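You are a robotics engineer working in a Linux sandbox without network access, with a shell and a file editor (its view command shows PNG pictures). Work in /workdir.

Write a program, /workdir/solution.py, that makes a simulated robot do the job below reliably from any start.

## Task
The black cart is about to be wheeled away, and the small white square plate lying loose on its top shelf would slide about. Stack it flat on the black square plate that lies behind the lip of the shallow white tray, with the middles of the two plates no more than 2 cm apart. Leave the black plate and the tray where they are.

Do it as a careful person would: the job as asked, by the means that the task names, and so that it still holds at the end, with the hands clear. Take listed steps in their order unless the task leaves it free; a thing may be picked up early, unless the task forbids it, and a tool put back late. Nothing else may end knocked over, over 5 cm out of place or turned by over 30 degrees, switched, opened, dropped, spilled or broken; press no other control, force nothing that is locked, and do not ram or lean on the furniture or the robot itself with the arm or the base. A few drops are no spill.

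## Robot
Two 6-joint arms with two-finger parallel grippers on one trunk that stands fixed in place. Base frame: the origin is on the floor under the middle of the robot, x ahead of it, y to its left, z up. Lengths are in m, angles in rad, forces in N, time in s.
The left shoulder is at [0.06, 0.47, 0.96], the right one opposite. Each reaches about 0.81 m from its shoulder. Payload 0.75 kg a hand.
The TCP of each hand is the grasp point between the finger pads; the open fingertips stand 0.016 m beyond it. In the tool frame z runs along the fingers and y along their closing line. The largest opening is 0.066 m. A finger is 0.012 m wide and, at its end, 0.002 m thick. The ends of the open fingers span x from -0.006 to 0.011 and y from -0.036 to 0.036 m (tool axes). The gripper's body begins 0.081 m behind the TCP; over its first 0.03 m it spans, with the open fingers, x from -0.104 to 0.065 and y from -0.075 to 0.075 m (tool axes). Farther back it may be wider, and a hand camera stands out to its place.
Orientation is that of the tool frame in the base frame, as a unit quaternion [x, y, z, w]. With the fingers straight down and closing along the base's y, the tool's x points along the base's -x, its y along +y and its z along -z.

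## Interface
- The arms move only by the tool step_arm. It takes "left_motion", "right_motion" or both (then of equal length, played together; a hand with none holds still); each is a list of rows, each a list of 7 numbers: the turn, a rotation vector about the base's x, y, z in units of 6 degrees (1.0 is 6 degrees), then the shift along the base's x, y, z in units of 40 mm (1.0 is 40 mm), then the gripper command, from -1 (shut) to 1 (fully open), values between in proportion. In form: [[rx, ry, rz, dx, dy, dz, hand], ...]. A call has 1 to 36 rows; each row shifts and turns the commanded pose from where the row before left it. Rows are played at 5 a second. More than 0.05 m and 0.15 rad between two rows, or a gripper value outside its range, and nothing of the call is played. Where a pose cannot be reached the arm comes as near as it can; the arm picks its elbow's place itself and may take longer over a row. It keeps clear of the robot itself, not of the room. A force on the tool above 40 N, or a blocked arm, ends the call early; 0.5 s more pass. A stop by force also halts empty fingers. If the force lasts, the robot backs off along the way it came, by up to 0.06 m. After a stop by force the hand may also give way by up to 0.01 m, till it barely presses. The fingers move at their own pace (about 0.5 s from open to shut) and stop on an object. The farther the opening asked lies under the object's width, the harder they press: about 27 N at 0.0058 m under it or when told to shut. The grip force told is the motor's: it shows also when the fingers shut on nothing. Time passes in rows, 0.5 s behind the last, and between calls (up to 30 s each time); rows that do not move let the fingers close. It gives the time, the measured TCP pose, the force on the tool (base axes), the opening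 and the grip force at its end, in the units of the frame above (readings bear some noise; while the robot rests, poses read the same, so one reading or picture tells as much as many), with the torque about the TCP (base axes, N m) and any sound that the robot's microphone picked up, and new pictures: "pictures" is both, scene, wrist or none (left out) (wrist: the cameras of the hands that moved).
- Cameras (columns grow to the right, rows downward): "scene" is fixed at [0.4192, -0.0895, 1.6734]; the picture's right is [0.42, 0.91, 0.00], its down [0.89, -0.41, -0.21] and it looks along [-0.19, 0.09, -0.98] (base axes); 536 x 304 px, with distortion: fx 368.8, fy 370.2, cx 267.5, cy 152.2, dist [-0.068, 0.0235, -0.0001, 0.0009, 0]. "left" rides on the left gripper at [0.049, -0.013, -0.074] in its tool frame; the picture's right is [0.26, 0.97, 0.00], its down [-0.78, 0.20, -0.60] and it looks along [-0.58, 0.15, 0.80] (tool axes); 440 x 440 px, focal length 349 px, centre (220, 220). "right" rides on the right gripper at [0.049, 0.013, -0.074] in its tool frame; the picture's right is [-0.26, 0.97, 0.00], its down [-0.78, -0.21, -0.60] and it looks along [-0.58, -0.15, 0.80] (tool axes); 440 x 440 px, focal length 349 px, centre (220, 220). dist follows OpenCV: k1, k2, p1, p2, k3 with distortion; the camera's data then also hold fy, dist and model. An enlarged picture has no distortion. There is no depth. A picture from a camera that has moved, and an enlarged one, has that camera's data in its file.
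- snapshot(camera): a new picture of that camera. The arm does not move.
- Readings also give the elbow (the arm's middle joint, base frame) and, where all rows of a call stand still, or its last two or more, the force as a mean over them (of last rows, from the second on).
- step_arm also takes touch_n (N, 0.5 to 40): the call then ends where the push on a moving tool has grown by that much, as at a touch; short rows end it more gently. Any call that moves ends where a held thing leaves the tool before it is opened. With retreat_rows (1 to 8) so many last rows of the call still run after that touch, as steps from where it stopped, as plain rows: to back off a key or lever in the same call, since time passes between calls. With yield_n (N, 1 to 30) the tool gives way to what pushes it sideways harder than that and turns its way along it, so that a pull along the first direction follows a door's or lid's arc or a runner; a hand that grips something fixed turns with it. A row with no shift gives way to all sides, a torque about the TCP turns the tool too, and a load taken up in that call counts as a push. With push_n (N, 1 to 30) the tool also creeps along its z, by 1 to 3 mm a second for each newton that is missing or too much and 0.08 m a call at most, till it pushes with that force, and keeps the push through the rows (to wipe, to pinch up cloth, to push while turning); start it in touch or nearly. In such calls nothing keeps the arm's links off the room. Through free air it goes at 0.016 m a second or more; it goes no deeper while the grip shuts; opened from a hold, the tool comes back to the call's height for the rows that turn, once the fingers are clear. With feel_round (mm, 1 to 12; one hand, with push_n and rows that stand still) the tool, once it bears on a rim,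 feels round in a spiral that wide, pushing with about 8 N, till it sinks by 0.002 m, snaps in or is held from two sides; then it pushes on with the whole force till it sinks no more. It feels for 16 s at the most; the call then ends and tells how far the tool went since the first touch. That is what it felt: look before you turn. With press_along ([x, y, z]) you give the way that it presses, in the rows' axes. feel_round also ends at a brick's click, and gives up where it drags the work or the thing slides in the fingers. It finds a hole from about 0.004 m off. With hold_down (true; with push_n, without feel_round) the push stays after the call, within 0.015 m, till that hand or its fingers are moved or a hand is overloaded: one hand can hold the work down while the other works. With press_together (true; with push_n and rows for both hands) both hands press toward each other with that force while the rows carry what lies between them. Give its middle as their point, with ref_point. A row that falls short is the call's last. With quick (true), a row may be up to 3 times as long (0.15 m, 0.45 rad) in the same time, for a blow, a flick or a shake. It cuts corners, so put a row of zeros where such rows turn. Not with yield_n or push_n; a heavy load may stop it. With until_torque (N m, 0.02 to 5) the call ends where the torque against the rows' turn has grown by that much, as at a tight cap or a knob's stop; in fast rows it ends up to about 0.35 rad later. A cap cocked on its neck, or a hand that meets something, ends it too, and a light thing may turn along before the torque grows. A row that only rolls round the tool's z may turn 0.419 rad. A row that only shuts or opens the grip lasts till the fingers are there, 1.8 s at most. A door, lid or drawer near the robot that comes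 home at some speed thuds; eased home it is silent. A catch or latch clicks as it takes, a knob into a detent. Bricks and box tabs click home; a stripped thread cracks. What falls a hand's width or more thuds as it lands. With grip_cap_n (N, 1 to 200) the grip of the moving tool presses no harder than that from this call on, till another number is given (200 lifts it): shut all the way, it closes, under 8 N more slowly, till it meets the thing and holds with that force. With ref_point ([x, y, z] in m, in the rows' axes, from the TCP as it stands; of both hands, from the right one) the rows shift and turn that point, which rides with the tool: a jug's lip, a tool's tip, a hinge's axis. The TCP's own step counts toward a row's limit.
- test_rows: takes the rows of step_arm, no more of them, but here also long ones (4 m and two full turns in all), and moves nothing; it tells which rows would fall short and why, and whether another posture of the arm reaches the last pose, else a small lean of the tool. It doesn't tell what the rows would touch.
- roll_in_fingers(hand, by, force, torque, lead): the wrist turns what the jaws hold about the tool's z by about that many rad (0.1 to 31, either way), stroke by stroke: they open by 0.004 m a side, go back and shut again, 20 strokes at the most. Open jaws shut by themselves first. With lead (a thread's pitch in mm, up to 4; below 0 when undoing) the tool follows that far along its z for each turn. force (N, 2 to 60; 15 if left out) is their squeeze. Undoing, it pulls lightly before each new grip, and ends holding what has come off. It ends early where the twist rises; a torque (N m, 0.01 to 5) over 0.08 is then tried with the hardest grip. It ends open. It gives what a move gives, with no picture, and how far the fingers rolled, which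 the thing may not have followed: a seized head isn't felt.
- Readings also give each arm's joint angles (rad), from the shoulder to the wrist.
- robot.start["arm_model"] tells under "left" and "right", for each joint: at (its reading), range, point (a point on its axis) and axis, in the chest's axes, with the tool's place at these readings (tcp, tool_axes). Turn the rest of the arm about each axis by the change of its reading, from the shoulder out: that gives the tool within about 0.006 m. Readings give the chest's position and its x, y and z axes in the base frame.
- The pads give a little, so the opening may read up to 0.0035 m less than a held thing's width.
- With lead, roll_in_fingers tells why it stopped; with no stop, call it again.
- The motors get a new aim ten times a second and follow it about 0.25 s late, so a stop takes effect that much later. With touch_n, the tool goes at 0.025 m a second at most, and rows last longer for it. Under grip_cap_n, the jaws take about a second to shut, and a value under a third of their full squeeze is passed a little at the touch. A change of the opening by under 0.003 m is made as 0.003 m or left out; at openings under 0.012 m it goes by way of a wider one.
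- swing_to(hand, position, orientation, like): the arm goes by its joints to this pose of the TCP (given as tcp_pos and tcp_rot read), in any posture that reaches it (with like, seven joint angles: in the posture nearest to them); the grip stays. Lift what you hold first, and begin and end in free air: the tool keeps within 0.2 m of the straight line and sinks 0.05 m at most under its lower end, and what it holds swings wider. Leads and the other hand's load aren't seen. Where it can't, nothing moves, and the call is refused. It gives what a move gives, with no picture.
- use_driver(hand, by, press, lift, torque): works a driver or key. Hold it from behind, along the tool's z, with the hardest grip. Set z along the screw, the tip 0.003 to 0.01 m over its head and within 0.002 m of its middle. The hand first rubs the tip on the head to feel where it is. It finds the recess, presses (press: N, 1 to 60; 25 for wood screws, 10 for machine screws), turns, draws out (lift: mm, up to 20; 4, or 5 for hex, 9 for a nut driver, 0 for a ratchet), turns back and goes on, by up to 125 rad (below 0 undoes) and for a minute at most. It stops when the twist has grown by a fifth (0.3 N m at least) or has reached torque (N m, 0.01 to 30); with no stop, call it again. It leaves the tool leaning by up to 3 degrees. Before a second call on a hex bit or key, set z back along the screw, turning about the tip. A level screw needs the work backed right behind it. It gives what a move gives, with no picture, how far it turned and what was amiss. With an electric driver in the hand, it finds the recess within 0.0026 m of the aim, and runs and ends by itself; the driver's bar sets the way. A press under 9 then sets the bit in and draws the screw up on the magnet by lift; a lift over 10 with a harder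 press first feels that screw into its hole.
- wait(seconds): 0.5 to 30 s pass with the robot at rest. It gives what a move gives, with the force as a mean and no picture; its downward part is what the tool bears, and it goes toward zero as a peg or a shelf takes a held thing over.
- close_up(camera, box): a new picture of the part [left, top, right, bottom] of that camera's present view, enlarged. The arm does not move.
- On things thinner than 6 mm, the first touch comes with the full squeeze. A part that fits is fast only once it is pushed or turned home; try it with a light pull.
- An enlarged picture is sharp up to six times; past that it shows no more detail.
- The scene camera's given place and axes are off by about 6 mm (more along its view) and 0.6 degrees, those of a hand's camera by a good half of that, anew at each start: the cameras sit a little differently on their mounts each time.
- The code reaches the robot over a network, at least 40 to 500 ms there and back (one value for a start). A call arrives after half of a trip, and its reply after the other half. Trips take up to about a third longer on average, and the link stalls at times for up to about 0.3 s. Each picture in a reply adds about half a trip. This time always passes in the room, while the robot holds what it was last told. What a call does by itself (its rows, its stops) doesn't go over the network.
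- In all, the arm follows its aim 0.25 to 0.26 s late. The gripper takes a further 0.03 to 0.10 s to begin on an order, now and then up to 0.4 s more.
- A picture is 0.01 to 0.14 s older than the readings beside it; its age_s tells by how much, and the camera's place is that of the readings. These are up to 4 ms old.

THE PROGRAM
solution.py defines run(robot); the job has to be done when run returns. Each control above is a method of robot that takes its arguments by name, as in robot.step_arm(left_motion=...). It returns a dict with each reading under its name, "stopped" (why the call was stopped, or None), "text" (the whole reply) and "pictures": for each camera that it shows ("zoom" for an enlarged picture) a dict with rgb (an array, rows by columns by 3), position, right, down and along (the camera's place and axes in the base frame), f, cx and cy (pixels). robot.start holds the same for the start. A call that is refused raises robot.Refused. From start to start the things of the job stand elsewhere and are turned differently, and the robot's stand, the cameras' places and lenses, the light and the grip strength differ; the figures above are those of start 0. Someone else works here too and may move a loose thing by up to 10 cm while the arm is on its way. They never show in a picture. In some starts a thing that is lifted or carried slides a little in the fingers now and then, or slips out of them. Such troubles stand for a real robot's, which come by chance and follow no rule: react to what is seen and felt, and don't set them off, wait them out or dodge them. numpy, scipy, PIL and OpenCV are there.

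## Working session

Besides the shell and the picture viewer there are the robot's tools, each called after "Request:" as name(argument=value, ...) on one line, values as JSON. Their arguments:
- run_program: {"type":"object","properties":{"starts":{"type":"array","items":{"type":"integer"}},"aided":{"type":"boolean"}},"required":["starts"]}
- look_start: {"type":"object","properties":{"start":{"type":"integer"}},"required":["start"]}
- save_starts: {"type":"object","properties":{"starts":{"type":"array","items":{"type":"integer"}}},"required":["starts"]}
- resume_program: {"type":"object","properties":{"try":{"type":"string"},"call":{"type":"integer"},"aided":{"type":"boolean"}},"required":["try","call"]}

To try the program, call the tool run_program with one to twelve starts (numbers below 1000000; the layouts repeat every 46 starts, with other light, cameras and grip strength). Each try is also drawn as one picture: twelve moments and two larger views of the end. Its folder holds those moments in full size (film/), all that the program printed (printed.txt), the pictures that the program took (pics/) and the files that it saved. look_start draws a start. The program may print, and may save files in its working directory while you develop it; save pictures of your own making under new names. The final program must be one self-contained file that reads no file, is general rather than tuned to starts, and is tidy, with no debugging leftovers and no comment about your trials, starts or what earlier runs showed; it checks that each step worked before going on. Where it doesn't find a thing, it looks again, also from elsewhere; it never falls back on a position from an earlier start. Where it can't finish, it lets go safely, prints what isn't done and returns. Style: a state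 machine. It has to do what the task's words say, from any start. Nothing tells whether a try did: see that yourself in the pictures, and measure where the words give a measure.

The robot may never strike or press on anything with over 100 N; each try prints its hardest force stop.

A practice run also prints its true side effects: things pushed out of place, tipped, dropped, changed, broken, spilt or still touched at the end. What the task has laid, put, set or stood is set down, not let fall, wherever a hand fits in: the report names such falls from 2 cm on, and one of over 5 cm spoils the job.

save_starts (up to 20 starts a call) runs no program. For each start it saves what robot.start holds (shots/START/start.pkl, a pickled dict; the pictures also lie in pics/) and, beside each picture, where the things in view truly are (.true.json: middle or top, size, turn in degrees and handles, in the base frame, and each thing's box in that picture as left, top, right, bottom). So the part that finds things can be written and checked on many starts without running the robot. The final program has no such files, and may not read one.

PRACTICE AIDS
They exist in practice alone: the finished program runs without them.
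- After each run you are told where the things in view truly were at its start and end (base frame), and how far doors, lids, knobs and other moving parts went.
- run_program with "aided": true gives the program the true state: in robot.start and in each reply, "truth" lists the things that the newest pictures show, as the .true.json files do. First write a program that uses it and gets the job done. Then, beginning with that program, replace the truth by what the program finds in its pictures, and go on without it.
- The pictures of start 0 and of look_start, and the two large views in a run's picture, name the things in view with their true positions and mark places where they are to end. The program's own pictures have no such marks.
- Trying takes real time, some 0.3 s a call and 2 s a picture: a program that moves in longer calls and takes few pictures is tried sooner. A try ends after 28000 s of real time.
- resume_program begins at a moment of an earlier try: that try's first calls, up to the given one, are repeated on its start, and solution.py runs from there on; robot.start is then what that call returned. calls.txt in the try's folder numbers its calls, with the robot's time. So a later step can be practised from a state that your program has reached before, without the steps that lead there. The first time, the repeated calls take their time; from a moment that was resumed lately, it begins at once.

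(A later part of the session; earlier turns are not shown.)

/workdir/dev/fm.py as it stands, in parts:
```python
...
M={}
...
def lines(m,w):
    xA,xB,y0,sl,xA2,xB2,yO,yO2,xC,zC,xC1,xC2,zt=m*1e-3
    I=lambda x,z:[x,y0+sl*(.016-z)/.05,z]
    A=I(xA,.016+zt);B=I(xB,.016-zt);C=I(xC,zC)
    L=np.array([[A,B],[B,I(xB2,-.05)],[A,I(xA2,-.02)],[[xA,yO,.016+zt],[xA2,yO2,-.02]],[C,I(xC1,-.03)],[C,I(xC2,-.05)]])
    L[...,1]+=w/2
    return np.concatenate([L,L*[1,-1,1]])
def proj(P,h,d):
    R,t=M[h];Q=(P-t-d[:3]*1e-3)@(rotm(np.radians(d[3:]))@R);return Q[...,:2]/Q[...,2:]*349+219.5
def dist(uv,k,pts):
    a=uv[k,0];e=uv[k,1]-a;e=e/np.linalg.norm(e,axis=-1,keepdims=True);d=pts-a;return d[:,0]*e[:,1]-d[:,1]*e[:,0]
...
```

Request:
run_program(starts=[3,5,6,12,22,27,8,9], aided=true)

```text
start 3: the program ran to its end; ended at 103 s after 57 calls; force stops 0; side effects: none; picture: runs/006_start3/film.png
truly, at the start (base frame, m): plastic specimen middle [0.35, 0.145, 0.853], turned 0.0 degrees; plastic specimen middle [0.408, -0.005, 0.857], turned 2.0 degrees; specimen tray middle [0.37, -0.005, 0.856], turned 0.0 degrees; led driver middle [0.365, -0.189, 0.869], turned -8.0 degrees; power supply middle [0.36, -0.345, 0.871], turned -2.0 degrees; smoke sensor middle [0.567, -0.191, 0.872], turned 3.0 degrees; relay box middle [0.553, -0.355, 0.875], turned 0.0 degrees
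truly, at the end (base frame, m): plastic specimen middle [0.35, 0.145, 0.853], turned 0.0 degrees; plastic specimen middle [0.408, -0.005, 0.857], turned 2.0 degrees; specimen tray middle [0.37, -0.005, 0.856], turned 0.0 degrees; led driver middle [0.365, -0.189, 0.869], turned -8.0 degrees; smoke sensor middle [0.567, -0.191, 0.872], turned 3.0 degrees; power supply middle [0.36, -0.345, 0.871], turned -2.0 degrees
.3735 -0.0339  0.9449] err mm [ -6.7  -3.6 -17.5] rot [-1.5  2.2  0. ] F [-1.8, -2.0, -8.7] w 0.0661 0.1 None
view0.526 right t 73.5 cmd [ 0.3888 -0.0211  0.9103] err mm [-6.5 -4.2  3.9] rot [0.1 1.2 0.2] F [-12.5, -15.8, -1.2] w 0.0661 0.1 None
view0.424 right t 74.9 cmd [ 0.3552 -0.0493  0.9249] err mm [-2.1 -3.  -7.8] rot [-1.3  1.5  0.1] F [10.0, 15.3, -2.2] w 0.0661 0.1 None
view0.445 right t 76.1 cmd [ 0.3787 -0.0296  0.8991] err mm [-6.9 -5.1  4. ] rot [-0.4  0.9  0.3] F [-9.1, -12.8, 0.6] w 0.0661 0.1 None
go right t 77.5 cmd [ 0.3751 -0.0795  1.    ] err mm [ -4.1   0.2 -10.4] rot [-1.1  1.6  0.6] F [2.9, 6.7, -5.3] w 0.0661 0.0 None
go right t 82.5 cmd [ 0.33 -0.72  1.05] err mm [-4.8  3.   7.5] rot [ 1.4 -0.3  0.2] F [-10.6, 10.1, -9.4] w 0.0661 0.2 None
str0.500 left t 86.1 cmd [0.4266 0.195  0.96  ] err mm [-3.8  4.1  1. ] rot [-0.3  0.   0.1] F [-12.0, 9.8, -4.1] w 0.0661 0.0 None
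str0.560 left t 87.5 cmd [0.4785 0.1562 0.96  ] err mm [-3.2  3.  -0.1] rot [-0.3  0.   0.1] F [-15.9, 11.9, -4.6] w 0.0661 0.0 None
str0.570 left t 88.9 cmd [0.487  0.1497 0.96  ] err mm [-2.5  2.6  0.1] rot [-0.3  0.   0.1] F [-18.3, 13.8, -6.2] w 0.0661 0.0 None
str0.580 left t 90.3 cmd [0.4955 0.1433 0.96  ] err mm [-2.3  2.5 -0.4] rot [-0.3  0.   0.1] F [-19.6, 15.3, -6.6] w 0.0661 0.1 None
str0.590 left t 91.7 cmd [0.5041 0.137  0.96  ] err mm [-2.   2.2 -0.9] rot [-0.3  0.   0.1] F [-20.7, 16.4, -6.1] w 0.0661 0.0 None
str0.595 left t 93.1 cmd [0.5083 0.1338 0.96  ] err mm [-1.7  2.2 -1.1] rot [-0.3  0.   0.1] F [-22.5, 16.8, -7.0] w 0.0661 0.0 None
str0.600 left t 94.5 cmd [0.5125 0.1306 0.96  ] err mm [-1.5  2.2 -1.1] rot [-0.3  0.1  0.1] F [-23.6, 17.3, -7.3] w 0.0661 0.0 None
str0.595 left t 95.8 cmd [0.5083 0.1338 0.96  ] err mm [ -1.5   1.8 -21. ] rot [1.  1.7 0.1] F [27.9, -20.1, 4.2] w 0.0661 0.0 None
str0.590 left t 97.2 cmd [0.5041 0.137  0.96  ] err mm [ -1.4   2.  -19.9] rot [1.  1.7 0.1] F [25.9, -19.5, 3.8] w 0.0661 0.0 None
str0.580 left t 98.7 cmd [0.4955 0.1433 0.96  ] err mm [ -1.5   2.2 -18.6] rot [0.9 1.7 0.1] F [24.0, -17.3, 3.8] w 0.0661 0.1 None
str0.570 left t 100.1 cmd [0.487  0.1497 0.96  ] err mm [ -1.4   1.9 -17.6] rot [0.9 1.6 0.1] F [22.1, -16.9, 1.8] w 0.0661 0.2 None
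str0.560 left t 101.5 cmd [0.4785 0.1562 0.96  ] err mm [ -1.1   1.7 -16.8] rot [0.8 1.5 0.1] F [21.4, -15.0, 2.1] w 0.0661 0.1 None
str0.500 left t 102.9 cmd [0.4266 0.195  0.96  ] err mm [ -0.7   1.  -11. ] rot [0.6 1.1 0.2] F [15.0, -9.7, 0.5] w 0.0661 0.0 None

start 5: the program ran to its end; ended at 122 s after 54 calls; force stops 0; side effects: none; picture: runs/006_start5/film.png
truly, at the start (base frame, m): plastic specimen middle [0.35, 0.208, 0.853], turned 0.0 degrees; plastic specimen middle [0.408, 0.058, 0.857], turned 2.0 degrees; specimen tray middle [0.37, 0.058, 0.856], turned 0.0 degrees; led driver middle [0.365, -0.126, 0.869], turned -8.0 degrees; smoke sensor middle [0.567, -0.128, 0.872], turned 3.0 degrees; power supply middle [0.36, -0.282, 0.871], turned -2.0 degrees; relay box middle [0.553, -0.292, 0.875], turned 0.0 degrees
truly, at the end (base frame, m): plastic specimen middle [0.35, 0.208, 0.853], turned 0.0 degrees; plastic specimen middle [0.408, 0.058, 0.857], turned 2.0 degrees; specimen tray middle [0.37, 0.058, 0.856], turned 0.0 degrees; led driver middle [0.365, -0.126, 0.869], turned -8.0 degrees; smoke sensor middle [0.567, -0.128, 0.872], turned 3.0 degrees
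.3735 0.0291 0.9449] err mm [ -4.5  -3.6 -20.9] rot [-1.5  2.1  0.4] F [-2.0, -2.5, -9.3] w 0.066 0.0 None
view0.577 right t 85.1 cmd [0.3888 0.0419 0.9103] err mm [-4.4 -4.1  5.1] rot [0.3 0.8 0.4] F [-16.2, -24.5, -3.3] w 0.066 0.1 None
view0.477 right t 87.1 cmd [0.3552 0.0137 0.9249] err mm [ -1.8  -2.9 -14.4] rot [-1.3  1.3  0.6] F [10.6, 19.1, -2.0] w 0.066 0.1 None
view0.498 right t 88.9 cmd [0.3787 0.0334 0.8991] err mm [-5.7 -5.7  4. ] rot [0.  0.4 0.7] F [-9.8, -16.8, 0.2] w 0.066 0.1 None
go right t 90.8 cmd [ 0.3754 -0.0165  1.    ] err mm [ -0.5  -0.9 -12. ] rot [-1.   1.2  0.8] F [7.4, 13.7, -3.2] w 0.066 0.0 None
go right t 96.6 cmd [ 0.33 -0.72  1.05] err mm [-0.9  4.8  8.4] rot [ 1.9 -0.5  0. ] F [-9.9, 11.2, -9.1] w 0.066 0.2 None
str0.500 left t 100.5 cmd [0.4266 0.195  0.96  ] err mm [-3.4  5.1 -3.9] rot [ 0.2  0.  -0.1] F [-14.0, 12.2, -4.3] w 0.066 0.0 None
str0.560 left t 102.3 cmd [0.4785 0.1562 0.96  ] err mm [-2.5  2.3 -4.1] rot [ 0.2  0.  -0.1] F [-19.8, 16.4, -5.9] w 0.066 0.1 None
str0.570 left t 104.0 cmd [0.487  0.1497 0.96  ] err mm [-3.1  3.4 -2.8] rot [ 0.3  0.1 -0.1] F [-21.8, 17.1, -6.1] w 0.066 0.1 None
str0.580 left t 105.8 cmd [0.4955 0.1433 0.96  ] err mm [-3.5  2.9 -3.3] rot [ 0.3  0.1 -0.1] F [-22.9, 17.4, -6.7] w 0.066 0.0 None
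str0.590 left t 107.6 cmd [0.5041 0.137  0.96  ] err mm [-3.1  2.3 -2.7] rot [ 0.3  0.1 -0.1] F [-25.8, 19.6, -7.4] w 0.066 0.1 None
str0.595 left t 109.3 cmd [0.5083 0.1338 0.96  ] err mm [-2.5  1.7 -3.6] rot [ 0.3  0.1 -0.1] F [-26.7, 19.8, -7.7] w 0.066 0.0 None
str0.600 left t 111.1 cmd [0.5125 0.1306 0.96  ] err mm [-2.5  1.9 -2.6] rot [ 0.3  0.1 -0.1] F [-27.2, 21.2, -8.5] w 0.066 0.1 None
str0.595 left t 112.8 cmd [0.5083 0.1338 0.96  ] err mm [ -2.4   1.9 -25.6] rot [ 1.6  1.9 -0.1] F [31.8, -23.0, 4.0] w 0.066 0.1 None
str0.590 left t 114.6 cmd [0.5041 0.137  0.96  ] err mm [ -2.6   1.4 -25.1] rot [ 1.6  1.8 -0.1] F [30.4, -23.5, 3.7] w 0.066 0.1 None
str0.580 left t 116.3 cmd [0.4955 0.1433 0.96  ] err mm [ -2.4   1.5 -23.4] rot [ 1.5  1.8 -0.1] F [27.8, -21.4, 3.2] w 0.066 0.1 None
str0.570 left t 118.1 cmd [0.487  0.1497 0.96  ] err mm [ -2.3   1.5 -20.9] rot [ 1.5  1.7 -0.1] F [26.3, -18.3, 3.3] w 0.066 0.0 None
str0.560 left t 119.8 cmd [0.4785 0.1562 0.96  ] err mm [ -1.6   1.2 -21.8] rot [ 1.5  1.7 -0.1] F [24.6, -18.5, 2.1] w 0.066 0.0 None
str0.500 left t 121.6 cmd [0.4266 0.195  0.96  ] err mm [ -0.9   0.5 -16.2] rot [ 1.3  1.4 -0.1] F [18.0, -12.7, 1.2] w 0.066 0.1 None

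start 6: the program ran to its end; ended at 107 s after 58 calls; force stops 0; side effects: none; picture: runs/006_start6/film.png
truly, at the start (base frame, m): plastic specimen middle [0.339, 0.07, 0.853], turned 0.0 degrees; plastic specimen middle [0.397, -0.08, 0.857], turned 2.0 degrees; specimen tray middle [0.359, -0.08, 0.856], turned 0.0 degrees; led driver middle [0.354, -0.264, 0.869], turned -8.0 degrees; smoke sensor middle [0.556, -0.266, 0.872], turned 3.0 degrees; power supply middle [0.349, -0.42, 0.871], turned -2.0 degrees; relay box middle [0.542, -0.43, 0.875], turned 0.0 degrees
truly, at the end (base frame, m): plastic specimen middle [0.339, 0.07, 0.853], turned 0.0 degrees; plastic specimen middle [0.397, -0.08, 0.857], turned 2.0 degrees; specimen tray middle [0.359, -0.08, 0.856], turned 0.0 degrees; power supply middle [0.349, -0.42, 0.871], turned -2.0 degrees; relay box middle [0.542, -0.43, 0.875], turned 0.0 degrees
5 -0.1089  0.9449] err mm [ -4.6  -4.  -13.5] rot [-1.2  1.7  0.3] F [-1.6, 0.4, -10.2] w 0.0659 0.1 None
view0.463 right t 77.5 cmd [ 0.3778 -0.0961  0.9103] err mm [-6.2 -4.1  4.1] rot [0.1 0.6 0.3] F [-12.0, -12.7, -0.2] w 0.0659 0.0 None
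view0.359 right t 79.0 cmd [ 0.3442 -0.1243  0.9249] err mm [-1.3 -2.  -6.3] rot [-1.   1.2  0.2] F [11.6, 13.2, -2.7] w 0.0659 0.1 None
view0.379 right t 80.3 cmd [ 0.3677 -0.1046  0.8991] err mm [-7.1 -5.   4.2] rot [-0.1  0.6  0.5] F [-9.3, -11.1, 2.2] w 0.0659 0.0 None
go right t 81.8 cmd [ 0.3646 -0.1545  1.    ] err mm [ -4.7  -1.8 -11.5] rot [-1.   1.7  0.8] F [-0.7, 0.1, -10.9] w 0.0659 0.1 None
go right t 86.2 cmd [ 0.33 -0.72  1.05] err mm [-2.1  0.9  5.3] rot [ 1.5 -0.3  0.2] F [-11.0, 11.3, -9.5] w 0.0659 0.1 None
str0.500 left t 89.8 cmd [0.4266 0.195  0.96  ] err mm [-3.9  5.2  5. ] rot [-0.6 -0.2  0.1] F [-13.8, 10.6, -5.0] w 0.0659 0.0 None
str0.560 left t 91.2 cmd [0.4785 0.1562 0.96  ] err mm [-2.7  3.4  4.1] rot [-0.5  0.   0. ] F [-19.8, 15.0, -6.5] w 0.0659 0.1 None
str0.570 left t 92.7 cmd [0.487  0.1497 0.96  ] err mm [-2.3  3.7  2.9] rot [-0.5  0.   0. ] F [-21.9, 16.3, -7.4] w 0.0659 0.0 None
str0.580 left t 94.1 cmd [0.4955 0.1433 0.96  ] err mm [-1.9  3.4  2.8] rot [-0.5 -0.1  0. ] F [-23.8, 18.5, -7.2] w 0.0659 0.0 None
str0.590 left t 95.5 cmd [0.5041 0.137  0.96  ] err mm [-1.9  3.2  1.9] rot [-0.5 -0.1  0. ] F [-25.0, 19.7, -8.7] w 0.0659 0.1 None
str0.595 left t 96.9 cmd [0.5083 0.1338 0.96  ] err mm [-1.7  3.   2. ] rot [-0.5 -0.1  0. ] F [-25.9, 20.6, -7.5] w 0.0659 0.1 None
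str0.600 left t 98.5 cmd [0.5125 0.1306 0.96  ] err mm [-1.1  2.5  2.5] rot [-0.5  0.   0. ] F [-20.5, 15.8, -5.0] w 0.0659 0.1 None
str0.595 left t 100.0 cmd [0.5083 0.1338 0.96  ] err mm [ -0.8   1.8 -20.7] rot [0.9 1.8 0. ] F [32.3, -22.5, 5.5] w 0.0659 0.2 None
str0.590 left t 101.4 cmd [0.5041 0.137  0.96  ] err mm [ -1.1   2.1 -19.9] rot [0.9 1.8 0.1] F [31.2, -23.0, 4.2] w 0.0659 0.1 None
str0.580 left t 102.8 cmd [0.4955 0.1433 0.96  ] err mm [ -0.7   1.8 -17.3] rot [0.9 1.7 0.1] F [27.6, -20.7, 4.3] w 0.0659 0.1 None
str0.570 left t 104.2 cmd [0.487  0.1497 0.96  ] err mm [ -0.4   1.4 -17.5] rot [0.8 1.6 0.1] F [26.0, -18.7, 3.9] w 0.0659 0.1 None
str0.560 left t 105.7 cmd [0.4785 0.1562 0.96  ] err mm [ -0.7   1.1 -16.6] rot [0.8 1.6 0.1] F [24.2, -18.2, 3.5] w 0.0659 0.0 None
str0.500 left t 107.1 cmd [0.4266 0.195  0.96  ] err mm [-0.5  0.1 -9.2] rot [0.6 1.3 0.1] F [17.0, -13.1, 0.6] w 0.0659 0.0 None

start 12: the program ran to its end; ended at 105 s after 61 calls; force stops 0; side effects: none; picture: runs/006_start12/film.png
truly, at the start (base frame, m): plastic specimen middle [0.3, 0.039, 0.853], turned 0.0 degrees; plastic specimen middle [0.358, -0.111, 0.857], turned 2.0 degrees; specimen tray middle [0.32, -0.111, 0.856], turned 0.0 degrees; led driver middle [0.315, -0.295, 0.869], turned -8.0 degrees; smoke sensor middle [0.517, -0.297, 0.872], turned 3.0 degrees; power supply middle [0.31, -0.451, 0.871], turned -2.0 degrees; relay box middle [0.503, -0.461, 0.875], turned 0.0 degrees
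truly, at the end (base frame, m): plastic specimen middle [0.3, 0.039, 0.853], turned 0.0 degrees; plastic specimen middle [0.358, -0.111, 0.857], turned 2.0 degrees; specimen tray middle [0.32, -0.111, 0.856], turned 0.0 degrees; power supply middle [0.31, -0.451, 0.871], turned -2.0 degrees; relay box middle [0.503, -0.461, 0.875], turned 0.0 degrees
d [ 0.3235 -0.1399  0.9449] err mm [ -5.7  -2.9 -10.7] rot [-1.2  1.  -0.1] F [-0.7, 0.1, -10.2] w 0.066 0.2 None
view0.417 right t 76.8 cmd [ 0.3388 -0.1271  0.9103] err mm [-7.5 -3.7  0.5] rot [-0.   0.2 -0.1] F [-8.3, -10.5, 0.9] w 0.066 0.0 None
view0.315 right t 78.2 cmd [ 0.3052 -0.1553  0.9249] err mm [-1.8 -2.3 -3.7] rot [-0.7  0.5  0.2] F [7.5, 10.8, -0.9] w 0.066 0.1 None
view0.333 right t 79.4 cmd [ 0.3287 -0.1356  0.8991] err mm [-6.4 -5.6  0.9] rot [-0.2  0.1  0.3] F [-7.3, -9.4, 2.8] w 0.066 0.0 None
go right t 80.8 cmd [ 0.3288 -0.1856  1.    ] err mm [-5.4  0.2 -8.1] rot [-0.8  0.9  0.3] F [-0.6, -0.2, -9.4] w 0.066 0.0 None
go right t 85.1 cmd [ 0.33 -0.72  1.05] err mm [-3.   3.1  4.2] rot [ 1.  -0.8  0.1] F [-9.7, 9.7, -7.3] w 0.066 0.1 None
str0.500 left t 88.7 cmd [0.4266 0.195  0.96  ] err mm [-2.6  2.6  1.9] rot [-0.2 -0.2 -0.1] F [-14.8, 11.5, -5.8] w 0.066 0.1 None
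str0.560 left t 90.0 cmd [0.4785 0.1562 0.96  ] err mm [-3.3  2.   1. ] rot [-0.1 -0.2 -0.1] F [-20.0, 15.8, -5.9] w 0.066 0.1 None
str0.570 left t 91.4 cmd [0.487  0.1497 0.96  ] err mm [-2.   1.2  1. ] rot [-0.1 -0.1 -0.1] F [-23.5, 17.2, -7.4] w 0.066 0.1 None
str0.580 left t 92.7 cmd [0.4955 0.1433 0.96  ] err mm [-2.1  1.2 -0.3] rot [-0.1 -0.1 -0.1] F [-23.9, 18.0, -7.4] w 0.066 0.0 None
str0.590 left t 94.1 cmd [0.5041 0.137  0.96  ] err mm [-1.8  0.8  0. ] rot [-0.1 -0.1 -0.1] F [-26.4, 19.4, -8.6] w 0.066 0.1 None
str0.595 left t 95.4 cmd [0.5083 0.1338 0.96  ] err mm [-2.1  1.2 -0.7] rot [-0.1 -0.1 -0.1] F [-27.4, 21.0, -9.3] w 0.066 0.1 None
str0.600 left t 96.8 cmd [0.5125 0.1306 0.96  ] err mm [-1.5  0.6 -1.2] rot [-0.1 -0.1  0. ] F [-27.2, 19.9, -7.9] w 0.066 0.2 None
str0.595 left t 98.2 cmd [0.5083 0.1338 0.96  ] err mm [ -0.1  -0.1 -20.7] rot [1.1 1.5 0. ] F [31.9, -23.8, 5.0] w 0.066 0.0 None
str0.590 left t 99.5 cmd [0.5041 0.137  0.96  ] err mm [ -0.8   0.2 -20.1] rot [ 1.   1.4 -0.1] F [29.4, -22.8, 3.5] w 0.066 0.0 None
str0.580 left t 100.9 cmd [0.4955 0.1433 0.96  ] err mm [ -0.9   0.3 -18.4] rot [ 1.   1.3 -0.1] F [27.0, -19.9, 4.6] w 0.066 0.0 None
str0.570 left t 102.2 cmd [0.487  0.1497 0.96  ] err mm [ -0.5   0.1 -16.7] rot [ 1.   1.3 -0.1] F [25.6, -20.6, 4.1] w 0.066 0.1 None
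str0.560 left t 103.6 cmd [0.4785 0.1562 0.96  ] err mm [ -0.5  -0.2 -16.8] rot [ 1.   1.3 -0.1] F [24.2, -18.6, 2.8] w 0.066 0.0 None
str0.500 left t 104.9 cmd [0.4266 0.195  0.96  ] err mm [  0.2  -0.3 -10.5] rot [ 0.7  1.  -0.1] F [16.8, -12.9, 1.6] w 0.066 0.0 None

start 22: the program ran to its end; ended at 97 s after 50 calls; force stops 0; side effects: none; picture: runs/006_start22/film.png
truly, at the start (base frame, m): plastic specimen middle [0.4, 0.234, 0.853], turned 0.0 degrees; plastic specimen middle [0.458, 0.084, 0.857], turned 2.0 degrees; specimen tray middle [0.42, 0.084, 0.856], turned 0.0 degrees; led driver middle [0.415, -0.1, 0.869], turned -8.0 degrees; power supply middle [0.41, -0.256, 0.871], turned -2.0 degrees; smoke sensor middle [0.617, -0.102, 0.872], turned 3.0 degrees; relay box middle [0.603, -0.266, 0.875], turned 0.0 degrees
truly, at the end (base frame, m): plastic specimen middle [0.4, 0.234, 0.853], turned 0.0 degrees; plastic specimen middle [0.458, 0.084, 0.857], turned 2.0 degrees; specimen tray middle [0.42, 0.084, 0.856], turned 0.0 degrees; led driver middle [0.415, -0.1, 0.869], turned -8.0 degrees; smoke sensor middle [0.617, -0.102, 0.872], turned 3.0 degrees
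, 0.2, -7.7] w 0.0659 0.0 None
go left t 59.4 cmd [0.33 0.62 1.05] err mm [-2.4 -4.5  1.1] rot [-0.9 -0.3  0.1] F [-10.1, -5.6, -8.0] w 0.0659 0.1 None
go right t 65.1 cmd [ 0.4012 -0.0001  0.99  ] err mm [-4.3 -5.5  2. ] rot [0.4 0.9 0.6] F [-8.1, -14.4, -2.4] w 0.0659 0.1 None
view0.522 right t 66.5 cmd [0.4052 0.0397 0.9249] err mm [-3.6 -6.2  1.7] rot [0.2 0.9 0.5] F [-9.3, -16.5, -0.2] w 0.0659 0.1 None
view0.545 right t 67.9 cmd [0.4287 0.0594 0.8991] err mm [-5.5 -3.4  1.6] rot [0.6 0.6 0.7] F [-12.3, -18.9, -1.1] w 0.0659 0.1 None
go right t 69.5 cmd [0.4224 0.0098 1.    ] err mm [ -1.5   1.5 -15.5] rot [-0.6  1.4  0.7] F [12.6, 18.1, 0.0] w 0.0659 0.0 None
go right t 75.1 cmd [ 0.33 -0.72  1.05] err mm [-4.1  1.6  7.3] rot [ 1.7 -0.3  0.1] F [-8.8, 10.0, -7.7] w 0.0659 0.0 None
str0.500 left t 78.8 cmd [0.4266 0.195  0.96  ] err mm [-5.1  3.9 -1. ] rot [0.1 0.  0. ] F [-13.9, 10.9, -4.0] w 0.0659 0.0 None
str0.560 left t 80.3 cmd [0.4785 0.1562 0.96  ] err mm [-6.   2.4 -1.4] rot [0.2 0.1 0. ] F [-19.9, 13.5, -6.7] w 0.0659 0.0 None
str0.570 left t 81.8 cmd [0.487  0.1497 0.96  ] err mm [-4.8  1.3 -1.4] rot [0.2 0.1 0. ] F [-21.2, 15.3, -6.4] w 0.0659 0.0 None
str0.580 left t 83.2 cmd [0.4955 0.1433 0.96  ] err mm [-5.   1.3 -1.4] rot [0.2 0.1 0. ] F [-22.4, 17.9, -6.9] w 0.0659 0.0 None
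str0.590 left t 84.7 cmd [0.5041 0.137  0.96  ] err mm [-4.2  0.8 -2.1] rot [0.2 0.1 0. ] F [-24.9, 18.5, -7.5] w 0.0659 0.1 None
str0.595 left t 86.2 cmd [0.5083 0.1338 0.96  ] err mm [-4.3  0.9 -1.8] rot [0.2 0.1 0. ] F [-26.4, 19.2, -7.8] w 0.0659 0.0 None
str0.600 left t 87.6 cmd [0.5125 0.1306 0.96  ] err mm [-2.9 -0.2 -2.1] rot [0.2 0.1 0. ] F [-26.7, 19.5, -7.4] w 0.0659 0.1 None
str0.595 left t 89.1 cmd [0.5083 0.1338 0.96  ] err mm [ -2.7   0.  -22.6] rot [1.5 1.8 0. ] F [29.4, -23.8, 4.7] w 0.0659 0.1 None
str0.590 left t 90.6 cmd [0.5041 0.137  0.96  ] err mm [ -3.1   0.4 -21.7] rot [1.4 1.7 0. ] F [29.1, -22.3, 4.2] w 0.0659 0.0 None
str0.580 left t 92.0 cmd [0.4955 0.1433 0.96  ] err mm [ -3.2   0.7 -21.4] rot [1.4 1.7 0. ] F [26.8, -19.8, 3.4] w 0.0659 0.0 None
str0.570 left t 93.5 cmd [0.487  0.1497 0.96  ] err mm [ -2.9   0.3 -20. ] rot [1.4 1.7 0. ] F [25.2, -18.7, 3.5] w 0.0659 0.1 None
str0.560 left t 95.0 cmd [0.4785 0.1562 0.96  ] err mm [ -1.9  -0.2 -20. ] rot [1.4 1.6 0. ] F [22.8, -18.4, 2.2] w 0.0659 0.1 None
str0.500 left t 96.5 cmd [0.4266 0.195  0.96  ] err mm [ -1.4  -0.2 -13.1] rot [1.1 1.3 0. ] F [16.1, -12.6, 0.2] w 0.0659 0.1 None

start 27: the program ran to its end; ended at 104 s after 60 calls; force stops 0; side effects: none; picture: runs/006_start27/film.png
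truly, at the start (base frame, m): plastic specimen middle [0.35, -0.013, 0.853], turned 0.0 degrees; plastic specimen middle [0.408, -0.163, 0.857], turned 2.0 degrees; specimen tray middle [0.37, -0.163, 0.856], turned 0.0 degrees; led driver middle [0.365, -0.347, 0.869], turned -8.0 degrees; power supply middle [0.36, -0.503, 0.871], turned -2.0 degrees; smoke sensor middle [0.567, -0.349, 0.872], turned 3.0 degrees; relay box middle [0.553, -0.513, 0.875], turned 0.0 degrees
truly, at the end (base frame, m): plastic specimen middle [0.35, -0.013, 0.853], turned 0.0 degrees; plastic specimen middle [0.408, -0.163, 0.857], turned 2.0 degrees; specimen tray middle [0.37, -0.163, 0.856], turned 0.0 degrees; power supply middle [0.36, -0.503, 0.871], turned -2.0 degrees; relay box middle [0.553, -0.513, 0.875], turned 0.0 degrees; led driver middle [0.365, -0.347, 0.869], turned -8.0 degrees
t 74.8 cmd [ 0.3735 -0.1919  0.9449] err mm [ -4.   -1.6 -10.2] rot [-0.8  1.4  0.2] F [-1.9, 0.4, -8.4] w 0.066 0.1 None
view0.413 right t 76.0 cmd [ 0.3888 -0.1791  0.9103] err mm [-4.8 -2.   0.8] rot [0.1 0.5 0.3] F [-11.2, -9.9, -0.1] w 0.066 0.1 None
view0.309 right t 77.4 cmd [ 0.3552 -0.2073  0.9249] err mm [-0.2 -0.4 -3.1] rot [-0.3  1.   0.3] F [12.1, 8.5, -0.7] w 0.066 0.0 None
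view0.328 right t 78.6 cmd [ 0.3787 -0.1876  0.8991] err mm [-4.9 -3.   0.6] rot [-0.1  0.5  0.4] F [-8.9, -8.6, 1.0] w 0.066 0.1 None
go right t 80.0 cmd [ 0.3741 -0.2374  1.    ] err mm [ -2.6   1.6 -10.2] rot [-0.5  1.3  0.3] F [-2.2, 0.2, -9.9] w 0.066 0.0 None
go right t 84.0 cmd [ 0.33 -0.72  1.05] err mm [-0.9  4.   0.1] rot [ 0.9 -0.6  0.1] F [-10.2, 10.5, -9.1] w 0.066 0.1 None
str0.500 left t 87.5 cmd [0.4266 0.195  0.96  ] err mm [-6.6  1.6  5.9] rot [-0.8 -0.1  0. ] F [-14.5, 10.6, -5.7] w 0.066 0.0 None
str0.560 left t 88.9 cmd [0.4785 0.1562 0.96  ] err mm [-6.1  0.2  4.2] rot [-0.7  0.  -0.1] F [-19.3, 13.4, -7.7] w 0.066 0.1 None
str0.570 left t 90.2 cmd [0.487  0.1497 0.96  ] err mm [-5.  -0.   3.9] rot [-0.7  0.  -0.1] F [-21.0, 16.2, -6.5] w 0.066 0.1 None
str0.580 left t 91.6 cmd [0.4955 0.1433 0.96  ] err mm [-5.1  0.2  2.9] rot [-0.7  0.  -0.2] F [-23.9, 17.2, -8.2] w 0.066 0.1 None
str0.590 left t 92.9 cmd [0.5041 0.137  0.96  ] err mm [-5.6  0.   3.3] rot [-0.7  0.  -0.2] F [-24.6, 19.7, -8.7] w 0.066 0.0 None
str0.595 left t 94.3 cmd [0.5083 0.1338 0.96  ] err mm [-5.2 -0.2  3.1] rot [-0.7  0.  -0.2] F [-26.5, 19.4, -9.0] w 0.066 0.0 None
str0.600 left t 95.6 cmd [0.5125 0.1306 0.96  ] err mm [-4.5 -0.4  4.4] rot [-0.7  0.  -0.2] F [-26.5, 19.9, -8.7] w 0.066 0.0 None
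str0.595 left t 97.0 cmd [0.5083 0.1338 0.96  ] err mm [ -3.8  -1.2 -14.2] rot [ 0.5  1.4 -0.1] F [28.7, -22.2, 6.0] w 0.066 0.0 None
str0.590 left t 98.4 cmd [0.5041 0.137  0.96  ] err mm [ -4.2  -0.8 -13.8] rot [ 0.5  1.5 -0.1] F [28.5, -22.3, 5.4] w 0.066 0.1 None
str0.580 left t 99.7 cmd [0.4955 0.1433 0.96  ] err mm [ -3.7  -1.1 -13.4] rot [ 0.3  1.4 -0.1] F [26.2, -19.9, 4.2] w 0.066 0.1 None
str0.570 left t 101.1 cmd [0.487  0.1497 0.96  ] err mm [ -4.1  -1.1 -12.3] rot [0.3 1.4 0. ] F [23.5, -19.3, 4.7] w 0.066 0.0 None
str0.560 left t 102.4 cmd [0.4785 0.1562 0.96  ] err mm [ -3.   -1.7 -11.9] rot [0.3 1.4 0. ] F [23.7, -18.6, 4.0] w 0.066 0.1 None
str0.500 left t 103.8 cmd [0.4266 0.195  0.96  ] err mm [-2.3 -1.8 -6.1] rot [0.1 1.  0.1] F [16.4, -11.9, 2.2] w 0.066 0.0 None

start 8: the program ran to its end; ended at 95 s after 37 calls; force stops 0; side effects: none; picture: runs/006_start8/film.png
truly, at the start (base frame, m): plastic specimen middle [0.564, 0.02, 0.853], turned 0.0 degrees; plastic specimen middle [0.622, -0.13, 0.857], turned 2.0 degrees; specimen tray middle [0.584, -0.13, 0.856], turned 0.0 degrees; led driver middle [0.579, -0.314, 0.869], turned -8.0 degrees; power supply middle [0.574, -0.47, 0.871], turned -2.0 degrees
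truly, at the end (base frame, m): plastic specimen middle [0.564, 0.02, 0.853], turned 0.0 degrees; plastic specimen middle [0.622, -0.13, 0.857], turned 2.0 degrees; specimen tray middle [0.584, -0.13, 0.856], turned 0.0 degrees; power supply middle [0.574, -0.47, 0.871], turned -2.0 degrees
right t 54.3 cmd [ 0.5584 -0.13    0.9306] err mm [-5.4 -4.1 -1.4] rot [-0.1  0.9  0.2] F [-17.3, -14.8, -1.0] w 0.066 0.0 None
view0.558 right t 56.3 cmd [ 0.5866 -0.13    0.9024] err mm [-7.1 -1.4 -2.1] rot [-0.1  0.7  0.2] F [-20.2, -14.3, -0.1] w 0.066 0.2 None
view0.493 right t 58.9 cmd [ 0.5692 -0.1743  0.9249] err mm [ -3.9   1.1 -17.9] rot [-0.5  2.1  0.5] F [19.2, 11.0, -2.9] w 0.066 0.0 None
view0.517 right t 60.9 cmd [ 0.5927 -0.1546  0.8991] err mm [-7.  -3.  -2.1] rot [0.1 1.1 0.4] F [-18.4, -10.1, 0.7] w 0.066 0.0 None
go right t 63.0 cmd [ 0.5716 -0.2     1.    ] err mm [ -0.9   2.4 -18.2] rot [0.  2.2 0.4] F [12.9, 6.7, -2.5] w 0.066 0.0 None
go right t 68.0 cmd [ 0.33 -0.72  1.05] err mm [-2.6  3.5  2. ] rot [ 1.1 -0.3  0.1] F [-11.0, 10.9, -9.0] w 0.066 0.0 None
str0.500 left t 72.1 cmd [0.4266 0.195  0.96  ] err mm [-3.1  4.   2.3] rot [-0.6 -0.1  0.1] F [-12.7, 9.8, -2.8] w 0.066 0.0 None
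str0.560 left t 73.9 cmd [0.4785 0.1562 0.96  ] err mm [-3.   3.6  1.1] rot [-0.5  0.   0.1] F [-16.9, 13.4, -5.3] w 0.066 0.1 None
str0.570 left t 75.8 cmd [0.487  0.1497 0.96  ] err mm [-2.3  2.8  1.1] rot [-0.5  0.   0.1] F [-19.8, 15.1, -6.5] w 0.066 0.0 None
str0.580 left t 77.7 cmd [0.4955 0.1433 0.96  ] err mm [-2.6  3.   0.7] rot [-0.5  0.   0.1] F [-20.4, 16.2, -6.6] w 0.066 0.0 None
str0.590 left t 79.5 cmd [0.5041 0.137  0.96  ] err mm [-2.4  2.4  0.6] rot [-0.5  0.   0.1] F [-21.9, 17.9, -7.5] w 0.066 0.0 None
str0.595 left t 81.4 cmd [0.5083 0.1338 0.96  ] err mm [-2.4  2.4 -0.2] rot [-0.5  0.1  0.1] F [-22.6, 18.7, -7.3] w 0.066 0.1 None
str0.600 left t 83.3 cmd [0.5125 0.1306 0.96  ] err mm [-2.3  2.2  0.7] rot [-0.5  0.   0.1] F [-22.9, 18.5, -7.5] w 0.066 0.1 None
str0.595 left t 85.1 cmd [0.5083 0.1338 0.96  ] err mm [ -2.3   2.1 -21.8] rot [1.  2.1 0.1] F [29.9, -21.1, 5.1] w 0.066 0.1 None
str0.590 left t 87.0 cmd [0.5041 0.137  0.96  ] err mm [ -2.1   2.2 -21.6] rot [1.  2.1 0.1] F [27.8, -20.9, 3.9] w 0.066 0.1 None
str0.580 left t 88.9 cmd [0.4955 0.1433 0.96  ] err mm [ -2.1   2.  -19.9] rot [0.9 1.8 0.1] F [25.9, -18.9, 3.9] w 0.066 0.0 None
str0.570 left t 90.8 cmd [0.487  0.1497 0.96  ] err mm [ -2.    1.8 -18.5] rot [0.9 1.8 0.2] F [23.9, -16.8, 3.2] w 0.066 0.2 None
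str0.560 left t 92.6 cmd [0.4785 0.1562 0.96  ] err mm [ -2.1   1.5 -17.6] rot [0.8 1.8 0.2] F [22.9, -16.6, 1.7] w 0.066 0.1 None
str0.500 left t 94.4 cmd [0.4266 0.195  0.96  ] err mm [ -1.8   0.5 -11.9] rot [0.6 1.5 0.2] F [15.5, -12.1, 1.7] w 0.066 0.1 None

start 9: the program ran to its end; ended at 94 s after 50 calls; force stops 0; side effects: none; picture: runs/006_start9/film.png
truly, at the start (base frame, m): plastic specimen middle [0.4, -0.134, 0.853], turned 0.0 degrees; plastic specimen middle [0.458, -0.284, 0.857], turned 2.0 degrees; specimen tray middle [0.42, -0.284, 0.856], turned 0.0 degrees; led driver middle [0.415, -0.468, 0.869], turned -8.0 degrees; power supply middle [0.41, -0.624, 0.871], turned -2.0 degrees; smoke sensor middle [0.617, -0.47, 0.872], turned 3.0 degrees; relay box middle [0.603, -0.634, 0.875], turned 0.0 degrees
truly, at the end (base frame, m): plastic specimen middle [0.4, -0.134, 0.853], turned 0.0 degrees; plastic specimen middle [0.458, -0.284, 0.857], turned 2.0 degrees; specimen tray middle [0.42, -0.284, 0.856], turned 0.0 degrees; power supply middle [0.41, -0.624, 0.871], turned -2.0 degrees; led driver middle [0.415, -0.468, 0.869], turned -8.0 degrees; relay box middle [0.603, -0.634, 0.875], turned 0.0 degrees; smoke sensor middle [0.617, -0.47, 0.872], turned 3.0 degrees
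 None
view0.390 right t 63.7 cmd [ 0.4235 -0.3129  0.9449] err mm [-5.8 -1.  -5.2] rot [0.4 0.6 0.1] F [-10.0, -3.5, -4.7] w 0.066 0.1 None
view0.393 right t 65.0 cmd [ 0.4388 -0.3001  0.9103] err mm [-6.6 -4.1 -2.3] rot [0.3 0.7 0.2] F [-12.2, -5.0, 0.0] w 0.066 0.1 None
view0.296 right t 66.5 cmd [ 0.4052 -0.3283  0.9249] err mm [-2.7  0.3 -6.9] rot [0.4 1.3 0.5] F [13.5, 4.7, -1.6] w 0.066 0.1 None
view0.312 right t 67.8 cmd [ 0.4287 -0.3086  0.8991] err mm [-7.5 -2.5 -2.4] rot [0.6 0.7 0.1] F [-11.9, -4.4, 2.3] w 0.066 0.0 None
go right t 69.3 cmd [ 0.417  -0.3572  1.    ] err mm [ -4.   -0.2 -12.4] rot [0.5 1.8 0.5] F [-0.7, 0.9, -9.8] w 0.066 0.1 None
go right t 72.7 cmd [ 0.33 -0.72  1.05] err mm [-1.8  1.5 -2.2] rot [ 0.9 -0.5  0.5] F [-10.4, 10.5, -9.0] w 0.066 0.1 None
str0.500 left t 76.4 cmd [0.4266 0.195  0.96  ] err mm [-4.8  5.6 -6.5] rot [-0.6 -0.1  0.1] F [-13.0, 10.4, -3.9] w 0.066 0.1 None
str0.560 left t 77.8 cmd [0.4785 0.1562 0.96  ] err mm [-4.8  5.4 -7.8] rot [-0.5  0.   0. ] F [-18.2, 13.1, -4.9] w 0.066 0.1 None
str0.570 left t 79.2 cmd [0.487  0.1497 0.96  ] err mm [-3.   4.1 -8.8] rot [-0.5  0.   0.1] F [-19.9, 16.0, -4.5] w 0.066 0.1 None
str0.580 left t 80.7 cmd [0.4955 0.1433 0.96  ] err mm [-3.1  4.3 -8.4] rot [-0.5  0.   0. ] F [-20.9, 16.6, -6.5] w 0.066 0.1 None
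str0.590 left t 82.1 cmd [0.5041 0.137  0.96  ] err mm [-3.1  3.8 -8.5] rot [-0.5  0.   0. ] F [-23.8, 17.4, -7.0] w 0.066 0.0 None
str0.595 left t 83.5 cmd [0.5083 0.1338 0.96  ] err mm [-3.   4.1 -8.9] rot [-0.5  0.   0. ] F [-25.0, 19.1, -7.5] w 0.066 0.0 None
str0.600 left t 84.9 cmd [0.5125 0.1306 0.96  ] err mm [-2.8  4.  -9.2] rot [-0.3  0.1  0. ] F [-25.4, 20.4, -7.6] w 0.066 0.1 None
str0.595 left t 86.4 cmd [0.5083 0.1338 0.96  ] err mm [ -2.3   3.3 -27.7] rot [0.7 1.6 0. ] F [27.7, -19.1, 4.3] w 0.066 0.0 None
str0.590 left t 87.8 cmd [0.5041 0.137  0.96  ] err mm [ -2.2   3.1 -29.5] rot [0.8 1.8 0.1] F [26.4, -17.7, 2.5] w 0.066 0.0 None
str0.580 left t 89.2 cmd [0.4955 0.1433 0.96  ] err mm [ -2.6   3.4 -27.2] rot [0.8 1.7 0.1] F [25.4, -19.8, 2.8] w 0.066 0.0 None
str0.570 left t 90.7 cmd [0.487  0.1497 0.96  ] err mm [ -2.3   3.1 -27. ] rot [0.8 1.7 0.1] F [23.8, -17.7, 2.2] w 0.066 0.0 None
str0.560 left t 92.1 cmd [0.4785 0.1562 0.96  ] err mm [ -2.8   3.1 -25.6] rot [0.7 1.7 0.1] F [22.3, -16.5, 2.3] w 0.066 0.1 None
str0.500 left t 93.5 cmd [0.4266 0.195  0.96  ] err mm [ -2.4   2.2 -19.9] rot [0.5 1.3 0.1] F [15.5, -12.4, 0.8] w 0.066 0.0 None
```

```bash
cd /workdir; cat > dev/fm2.py <<'E'
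import glob,time
from fm import *
for h,s in (('left',-1),('right',1)): M[h]=(M[h][0],np.array([.049,.013*s,-.074]))
m=np.load('dev/fm0.npy');L0=lines(m,0)   # 12x2x3
def widen(L,w):
    L=L.copy();L[:6,:,1]+=w/2;L[6:,:,1]-=w/2;return L
def gray(c): return cv2.GaussianBlur(np.sqrt(c['rgb'].astype(np.float32).mean(2)+10),(0,0),1.0)
NS=[5,24,14,14,10,10]*2
KK=np.concatenate([[k]*n for k,n in enumerate(NS)]);TT=np.concatenate([np.linspace(.2,.8,n) if n==5 else np.linspace(.12,.97,n) for n in NS])
def samples(L,h,d):
    P=L[KK,0]*(1-TT[:,None])+L[KK,1]*TT[:,None];uv=proj(P,h,d);e=proj(L,h,d);e=(e[:,1]-e[:,0])[KK];e/=np.linalg.norm(e,axis=1)[:,None]
    return uv,np.c_[e[:,1],-e[:,0]]
groups=[]
for r in sorted(glob.glob('runs/006*')):
    log=pickle.load(open(r+'/log.pkl','rb'))
    for h in M:
        os_=[(t,o) for t,hh,_,_,o in log if hh==h and h in o['pictures']]
        sel=[o for t,o in os_ if t=='fing']+[o for t,o in os_ if t!='fing'][::3]
        groups.append((r,h,[(gray(o['pictures'][h]),o[h+'_width']) for o in sel]))
def coarse(h,ims,L):
    G=0
    for g,w in ims:
        if w>.06:
            gx,gy=cv2.Sobel(g,-1,1,0)/8,cv2.Sobel(g,-1,0,1)/8;mm=gx*gx+gy*gy+.05**2
            G=G+np.dstack([(gx*gx-gy*gy)/mm,2*gx*gy/mm])
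    G=cv2.GaussianBlur(G,(0,0),2.5);best=(-1e9,None);L=widen(L,.066)
    for x in np.arange(-9,9.1,1.):
      for y in np.arange(-8,8.1,1.):
        for z in np.arange(-9,9.1,1.5):
            d=np.array([x,y,z,0,0,0]);uv,n=samples(L,h,d);i=np.round(uv).astype(int);ok=((i>=0)&(i<440)).all(1);i=i[ok];n=n[ok]
            v=G[i[:,1],i[:,0]];sc=(v[:,0]*(n[:,0]**2-n[:,1]**2)+v[:,1]*2*n[:,0]*n[:,1]).sum()
            if sc>best[0]:best=(sc,d)
    return best[1]
def find(g,uv,n,r):
    t=np.arange(-r-.5,r+.6,.25);P=uv[:,None]+n[:,None]*t[:,None]
    v=map_coordinates(g,[P[...,1],P[...,0]],order=1,mode='nearest');dv=np.abs(v[:,4:]-v[:,:-4]);i=dv.argmax(1);tt=t[2:-2][i]
    ok=(dv.max(1)>.1)&(i>0)&(i<dv.shape[1]-1)&((uv>6)&(uv<434)).all(1)
    return (uv+n*tt[:,None])[ok],KK[ok]
D=np.array([coarse(h,ims,L0) for _,h,ims in groups]);print(D[:,:3])
# free points per finger: A,B,B2,A2,O,O2,C,C1,C2
idx=np.array([[0,1],[1,2],[0,3],[4,5],[6,7],[6,8]]);idx=np.r_[idx,idx+9]
P0=np.zeros((18,3));P0[idx]=L0*1e3
P=P0.copy()
for it,r in enumerate([7,5,3,2,2]):
    obs=[[(w,)+find(g,*samples(widen(P[idx]*1e-3,w),h,d),r) for g,w in ims] for (_,h,ims),d in zip(groups,D)]
    def res(x):
        Q=x[:54].reshape(18,3);DD=x[54:].reshape(-1,6);out=[]
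        for (_,h,_),d,ob in zip(groups,DD,obs):
            for w,pts,k in ob: out.append(dist(proj(widen(Q[idx]*1e-3,w),h,d),k,pts))
        e=np.concatenate(out);sc=r/4;e=np.sign(e)*sc*np.sqrt(np.log1p((e/sc)**2))
        return np.r_[e,((Q-P0)/[5,5,2]).ravel(),(DD/[3,3,3,.35,.35,.35]).ravel(),(Q[[0,1,9,10]].mean(0)-[0,0,16])*[.3,30,.3]]
    s=least_squares(res,np.r_[P.ravel(),D.ravel()],method='lm',max_nfev=1500);P=s.x[:54].reshape(18,3);D=s.x[54:].reshape(-1,6);print(it,np.median(np.abs(s.fun)),len(s.fun))
print(P.round(2));print(D.round(2));print(D.mean(0),D.std(0))
pickle.dump((P,{(g[0],g[1]):d for g,d in zip(groups,D)}),open('dev/fm2.pkl','wb'))
o=[]
for (_,h,ims),d in list(zip(groups,D))[:4]:
    for g,w in (ims[0],ims[2],ims[-1]):
        im=cv2.cvtColor(np.clip((g-3)*25,0,255).astype(np.uint8),cv2.COLOR_GRAY2BGR)
        for u in samples(widen(P[idx]*1e-3,w),h,d)[0]: cv2.circle(im,tuple(np.round(u).astype(int)),1,(0,0,255),-1)
        o.append(im)
cv2.imwrite('dev/w.png',np.hstack([np.vstack(o[j*3:j*3+3]) for j in range(4)]))
E
time python3 dev/fm2.py
```

```text
[[-2.   3.  -3. ]
 [-7.   1.  -3. ]
 [-3.   1.  -1.5]
 [-9.   0.   4.5]
 [-3.   1.  -3. ]
 [-2.  -1.  -6. ]
 [ 0.  -2.  -6. ]
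 [-2.  -1.  -3. ]
 [-8.   0.  -1.5]
 [-5.  -1.  -3. ]
 [-2.  -2.  -1.5]
 [ 0.   0.  -7.5]
 [-5.   1.   6. ]
 [-3.   0.   3. ]
 [-7.   1.   3. ]
 [-5.   1.  -3. ]]
0 0.2671967097270125 14757
1 0.23529933890112983 14361
2 0.22799605659324182 14346
3 0.22898132718414968 14324
4 0.23372976078900637 14325
[[  7.86   0.06  16.59]
 [ -1.94  -0.13  16.23]
 [-25.65   6.51 -49.94]
 [ 14.72   4.15 -19.9 ]
 [  7.98   1.92  16.1 ]
 [ 15.14  17.8  -19.84]
 [  1.54   1.86  -1.13]
 [  7.14   4.88 -29.9 ]
 [-16.07   6.72 -49.94]
 [  7.84  -0.07  16.81]
 [ -1.9    0.14  16.27]
 [-25.47  -6.43 -49.95]
 [ 14.77  -4.11 -19.9 ]
 [  7.97  -1.98  16.1 ]
 [ 15.26 -17.47 -19.86]
 [  1.55  -1.86  -1.16]
 [  7.15  -4.86 -29.9 ]
 [-15.86  -6.63 -49.95]]
[[ 0.42  3.05 -1.23 -0.21  0.07  0.17]
 [-4.01  1.52 -2.43  0.45 -0.02  0.01]
 [ 0.4   0.66 -0.9   0.09 -0.39  0.18]
 [-6.82  0.4   6.87 -0.22 -0.    0.11]
 [-0.43  0.68 -1.11 -0.19  0.12 -0.08]
 [ 1.33 -0.44 -6.33 -0.18 -0.15  0.32]
 [ 3.2  -1.63 -6.75  0.46  0.11 -0.01]
 [ 1.43 -0.13 -3.85 -0.21  0.02  0.28]
 [-5.22 -0.68  0.22 -0.07 -0.05 -0.04]
 [-2.26 -0.96 -0.74 -0.31 -0.06  0.45]
 [ 1.21 -3.06 -1.6  -0.26  0.1  -0.32]
 [ 3.19  0.58 -6.56 -0.11 -0.24  0.31]
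 [-1.65  0.03  6.45  0.02 -0.19 -0.57]
 [-0.14  1.35  3.48 -0.21  0.15  0.65]
 [-3.95  1.02  3.83  0.33  0.07 -0.22]
 [-1.72  1.56 -3.7  -0.11  0.02 -0.16]]
[-0.9391  0.247  -0.8975 -0.0447 -0.0269  0.0674] [2.8318 1.3903 4.1264 0.2425 0.144  0.2958]
real	0m36.660s
user	0m37.350s
sys	0m0.460s
```

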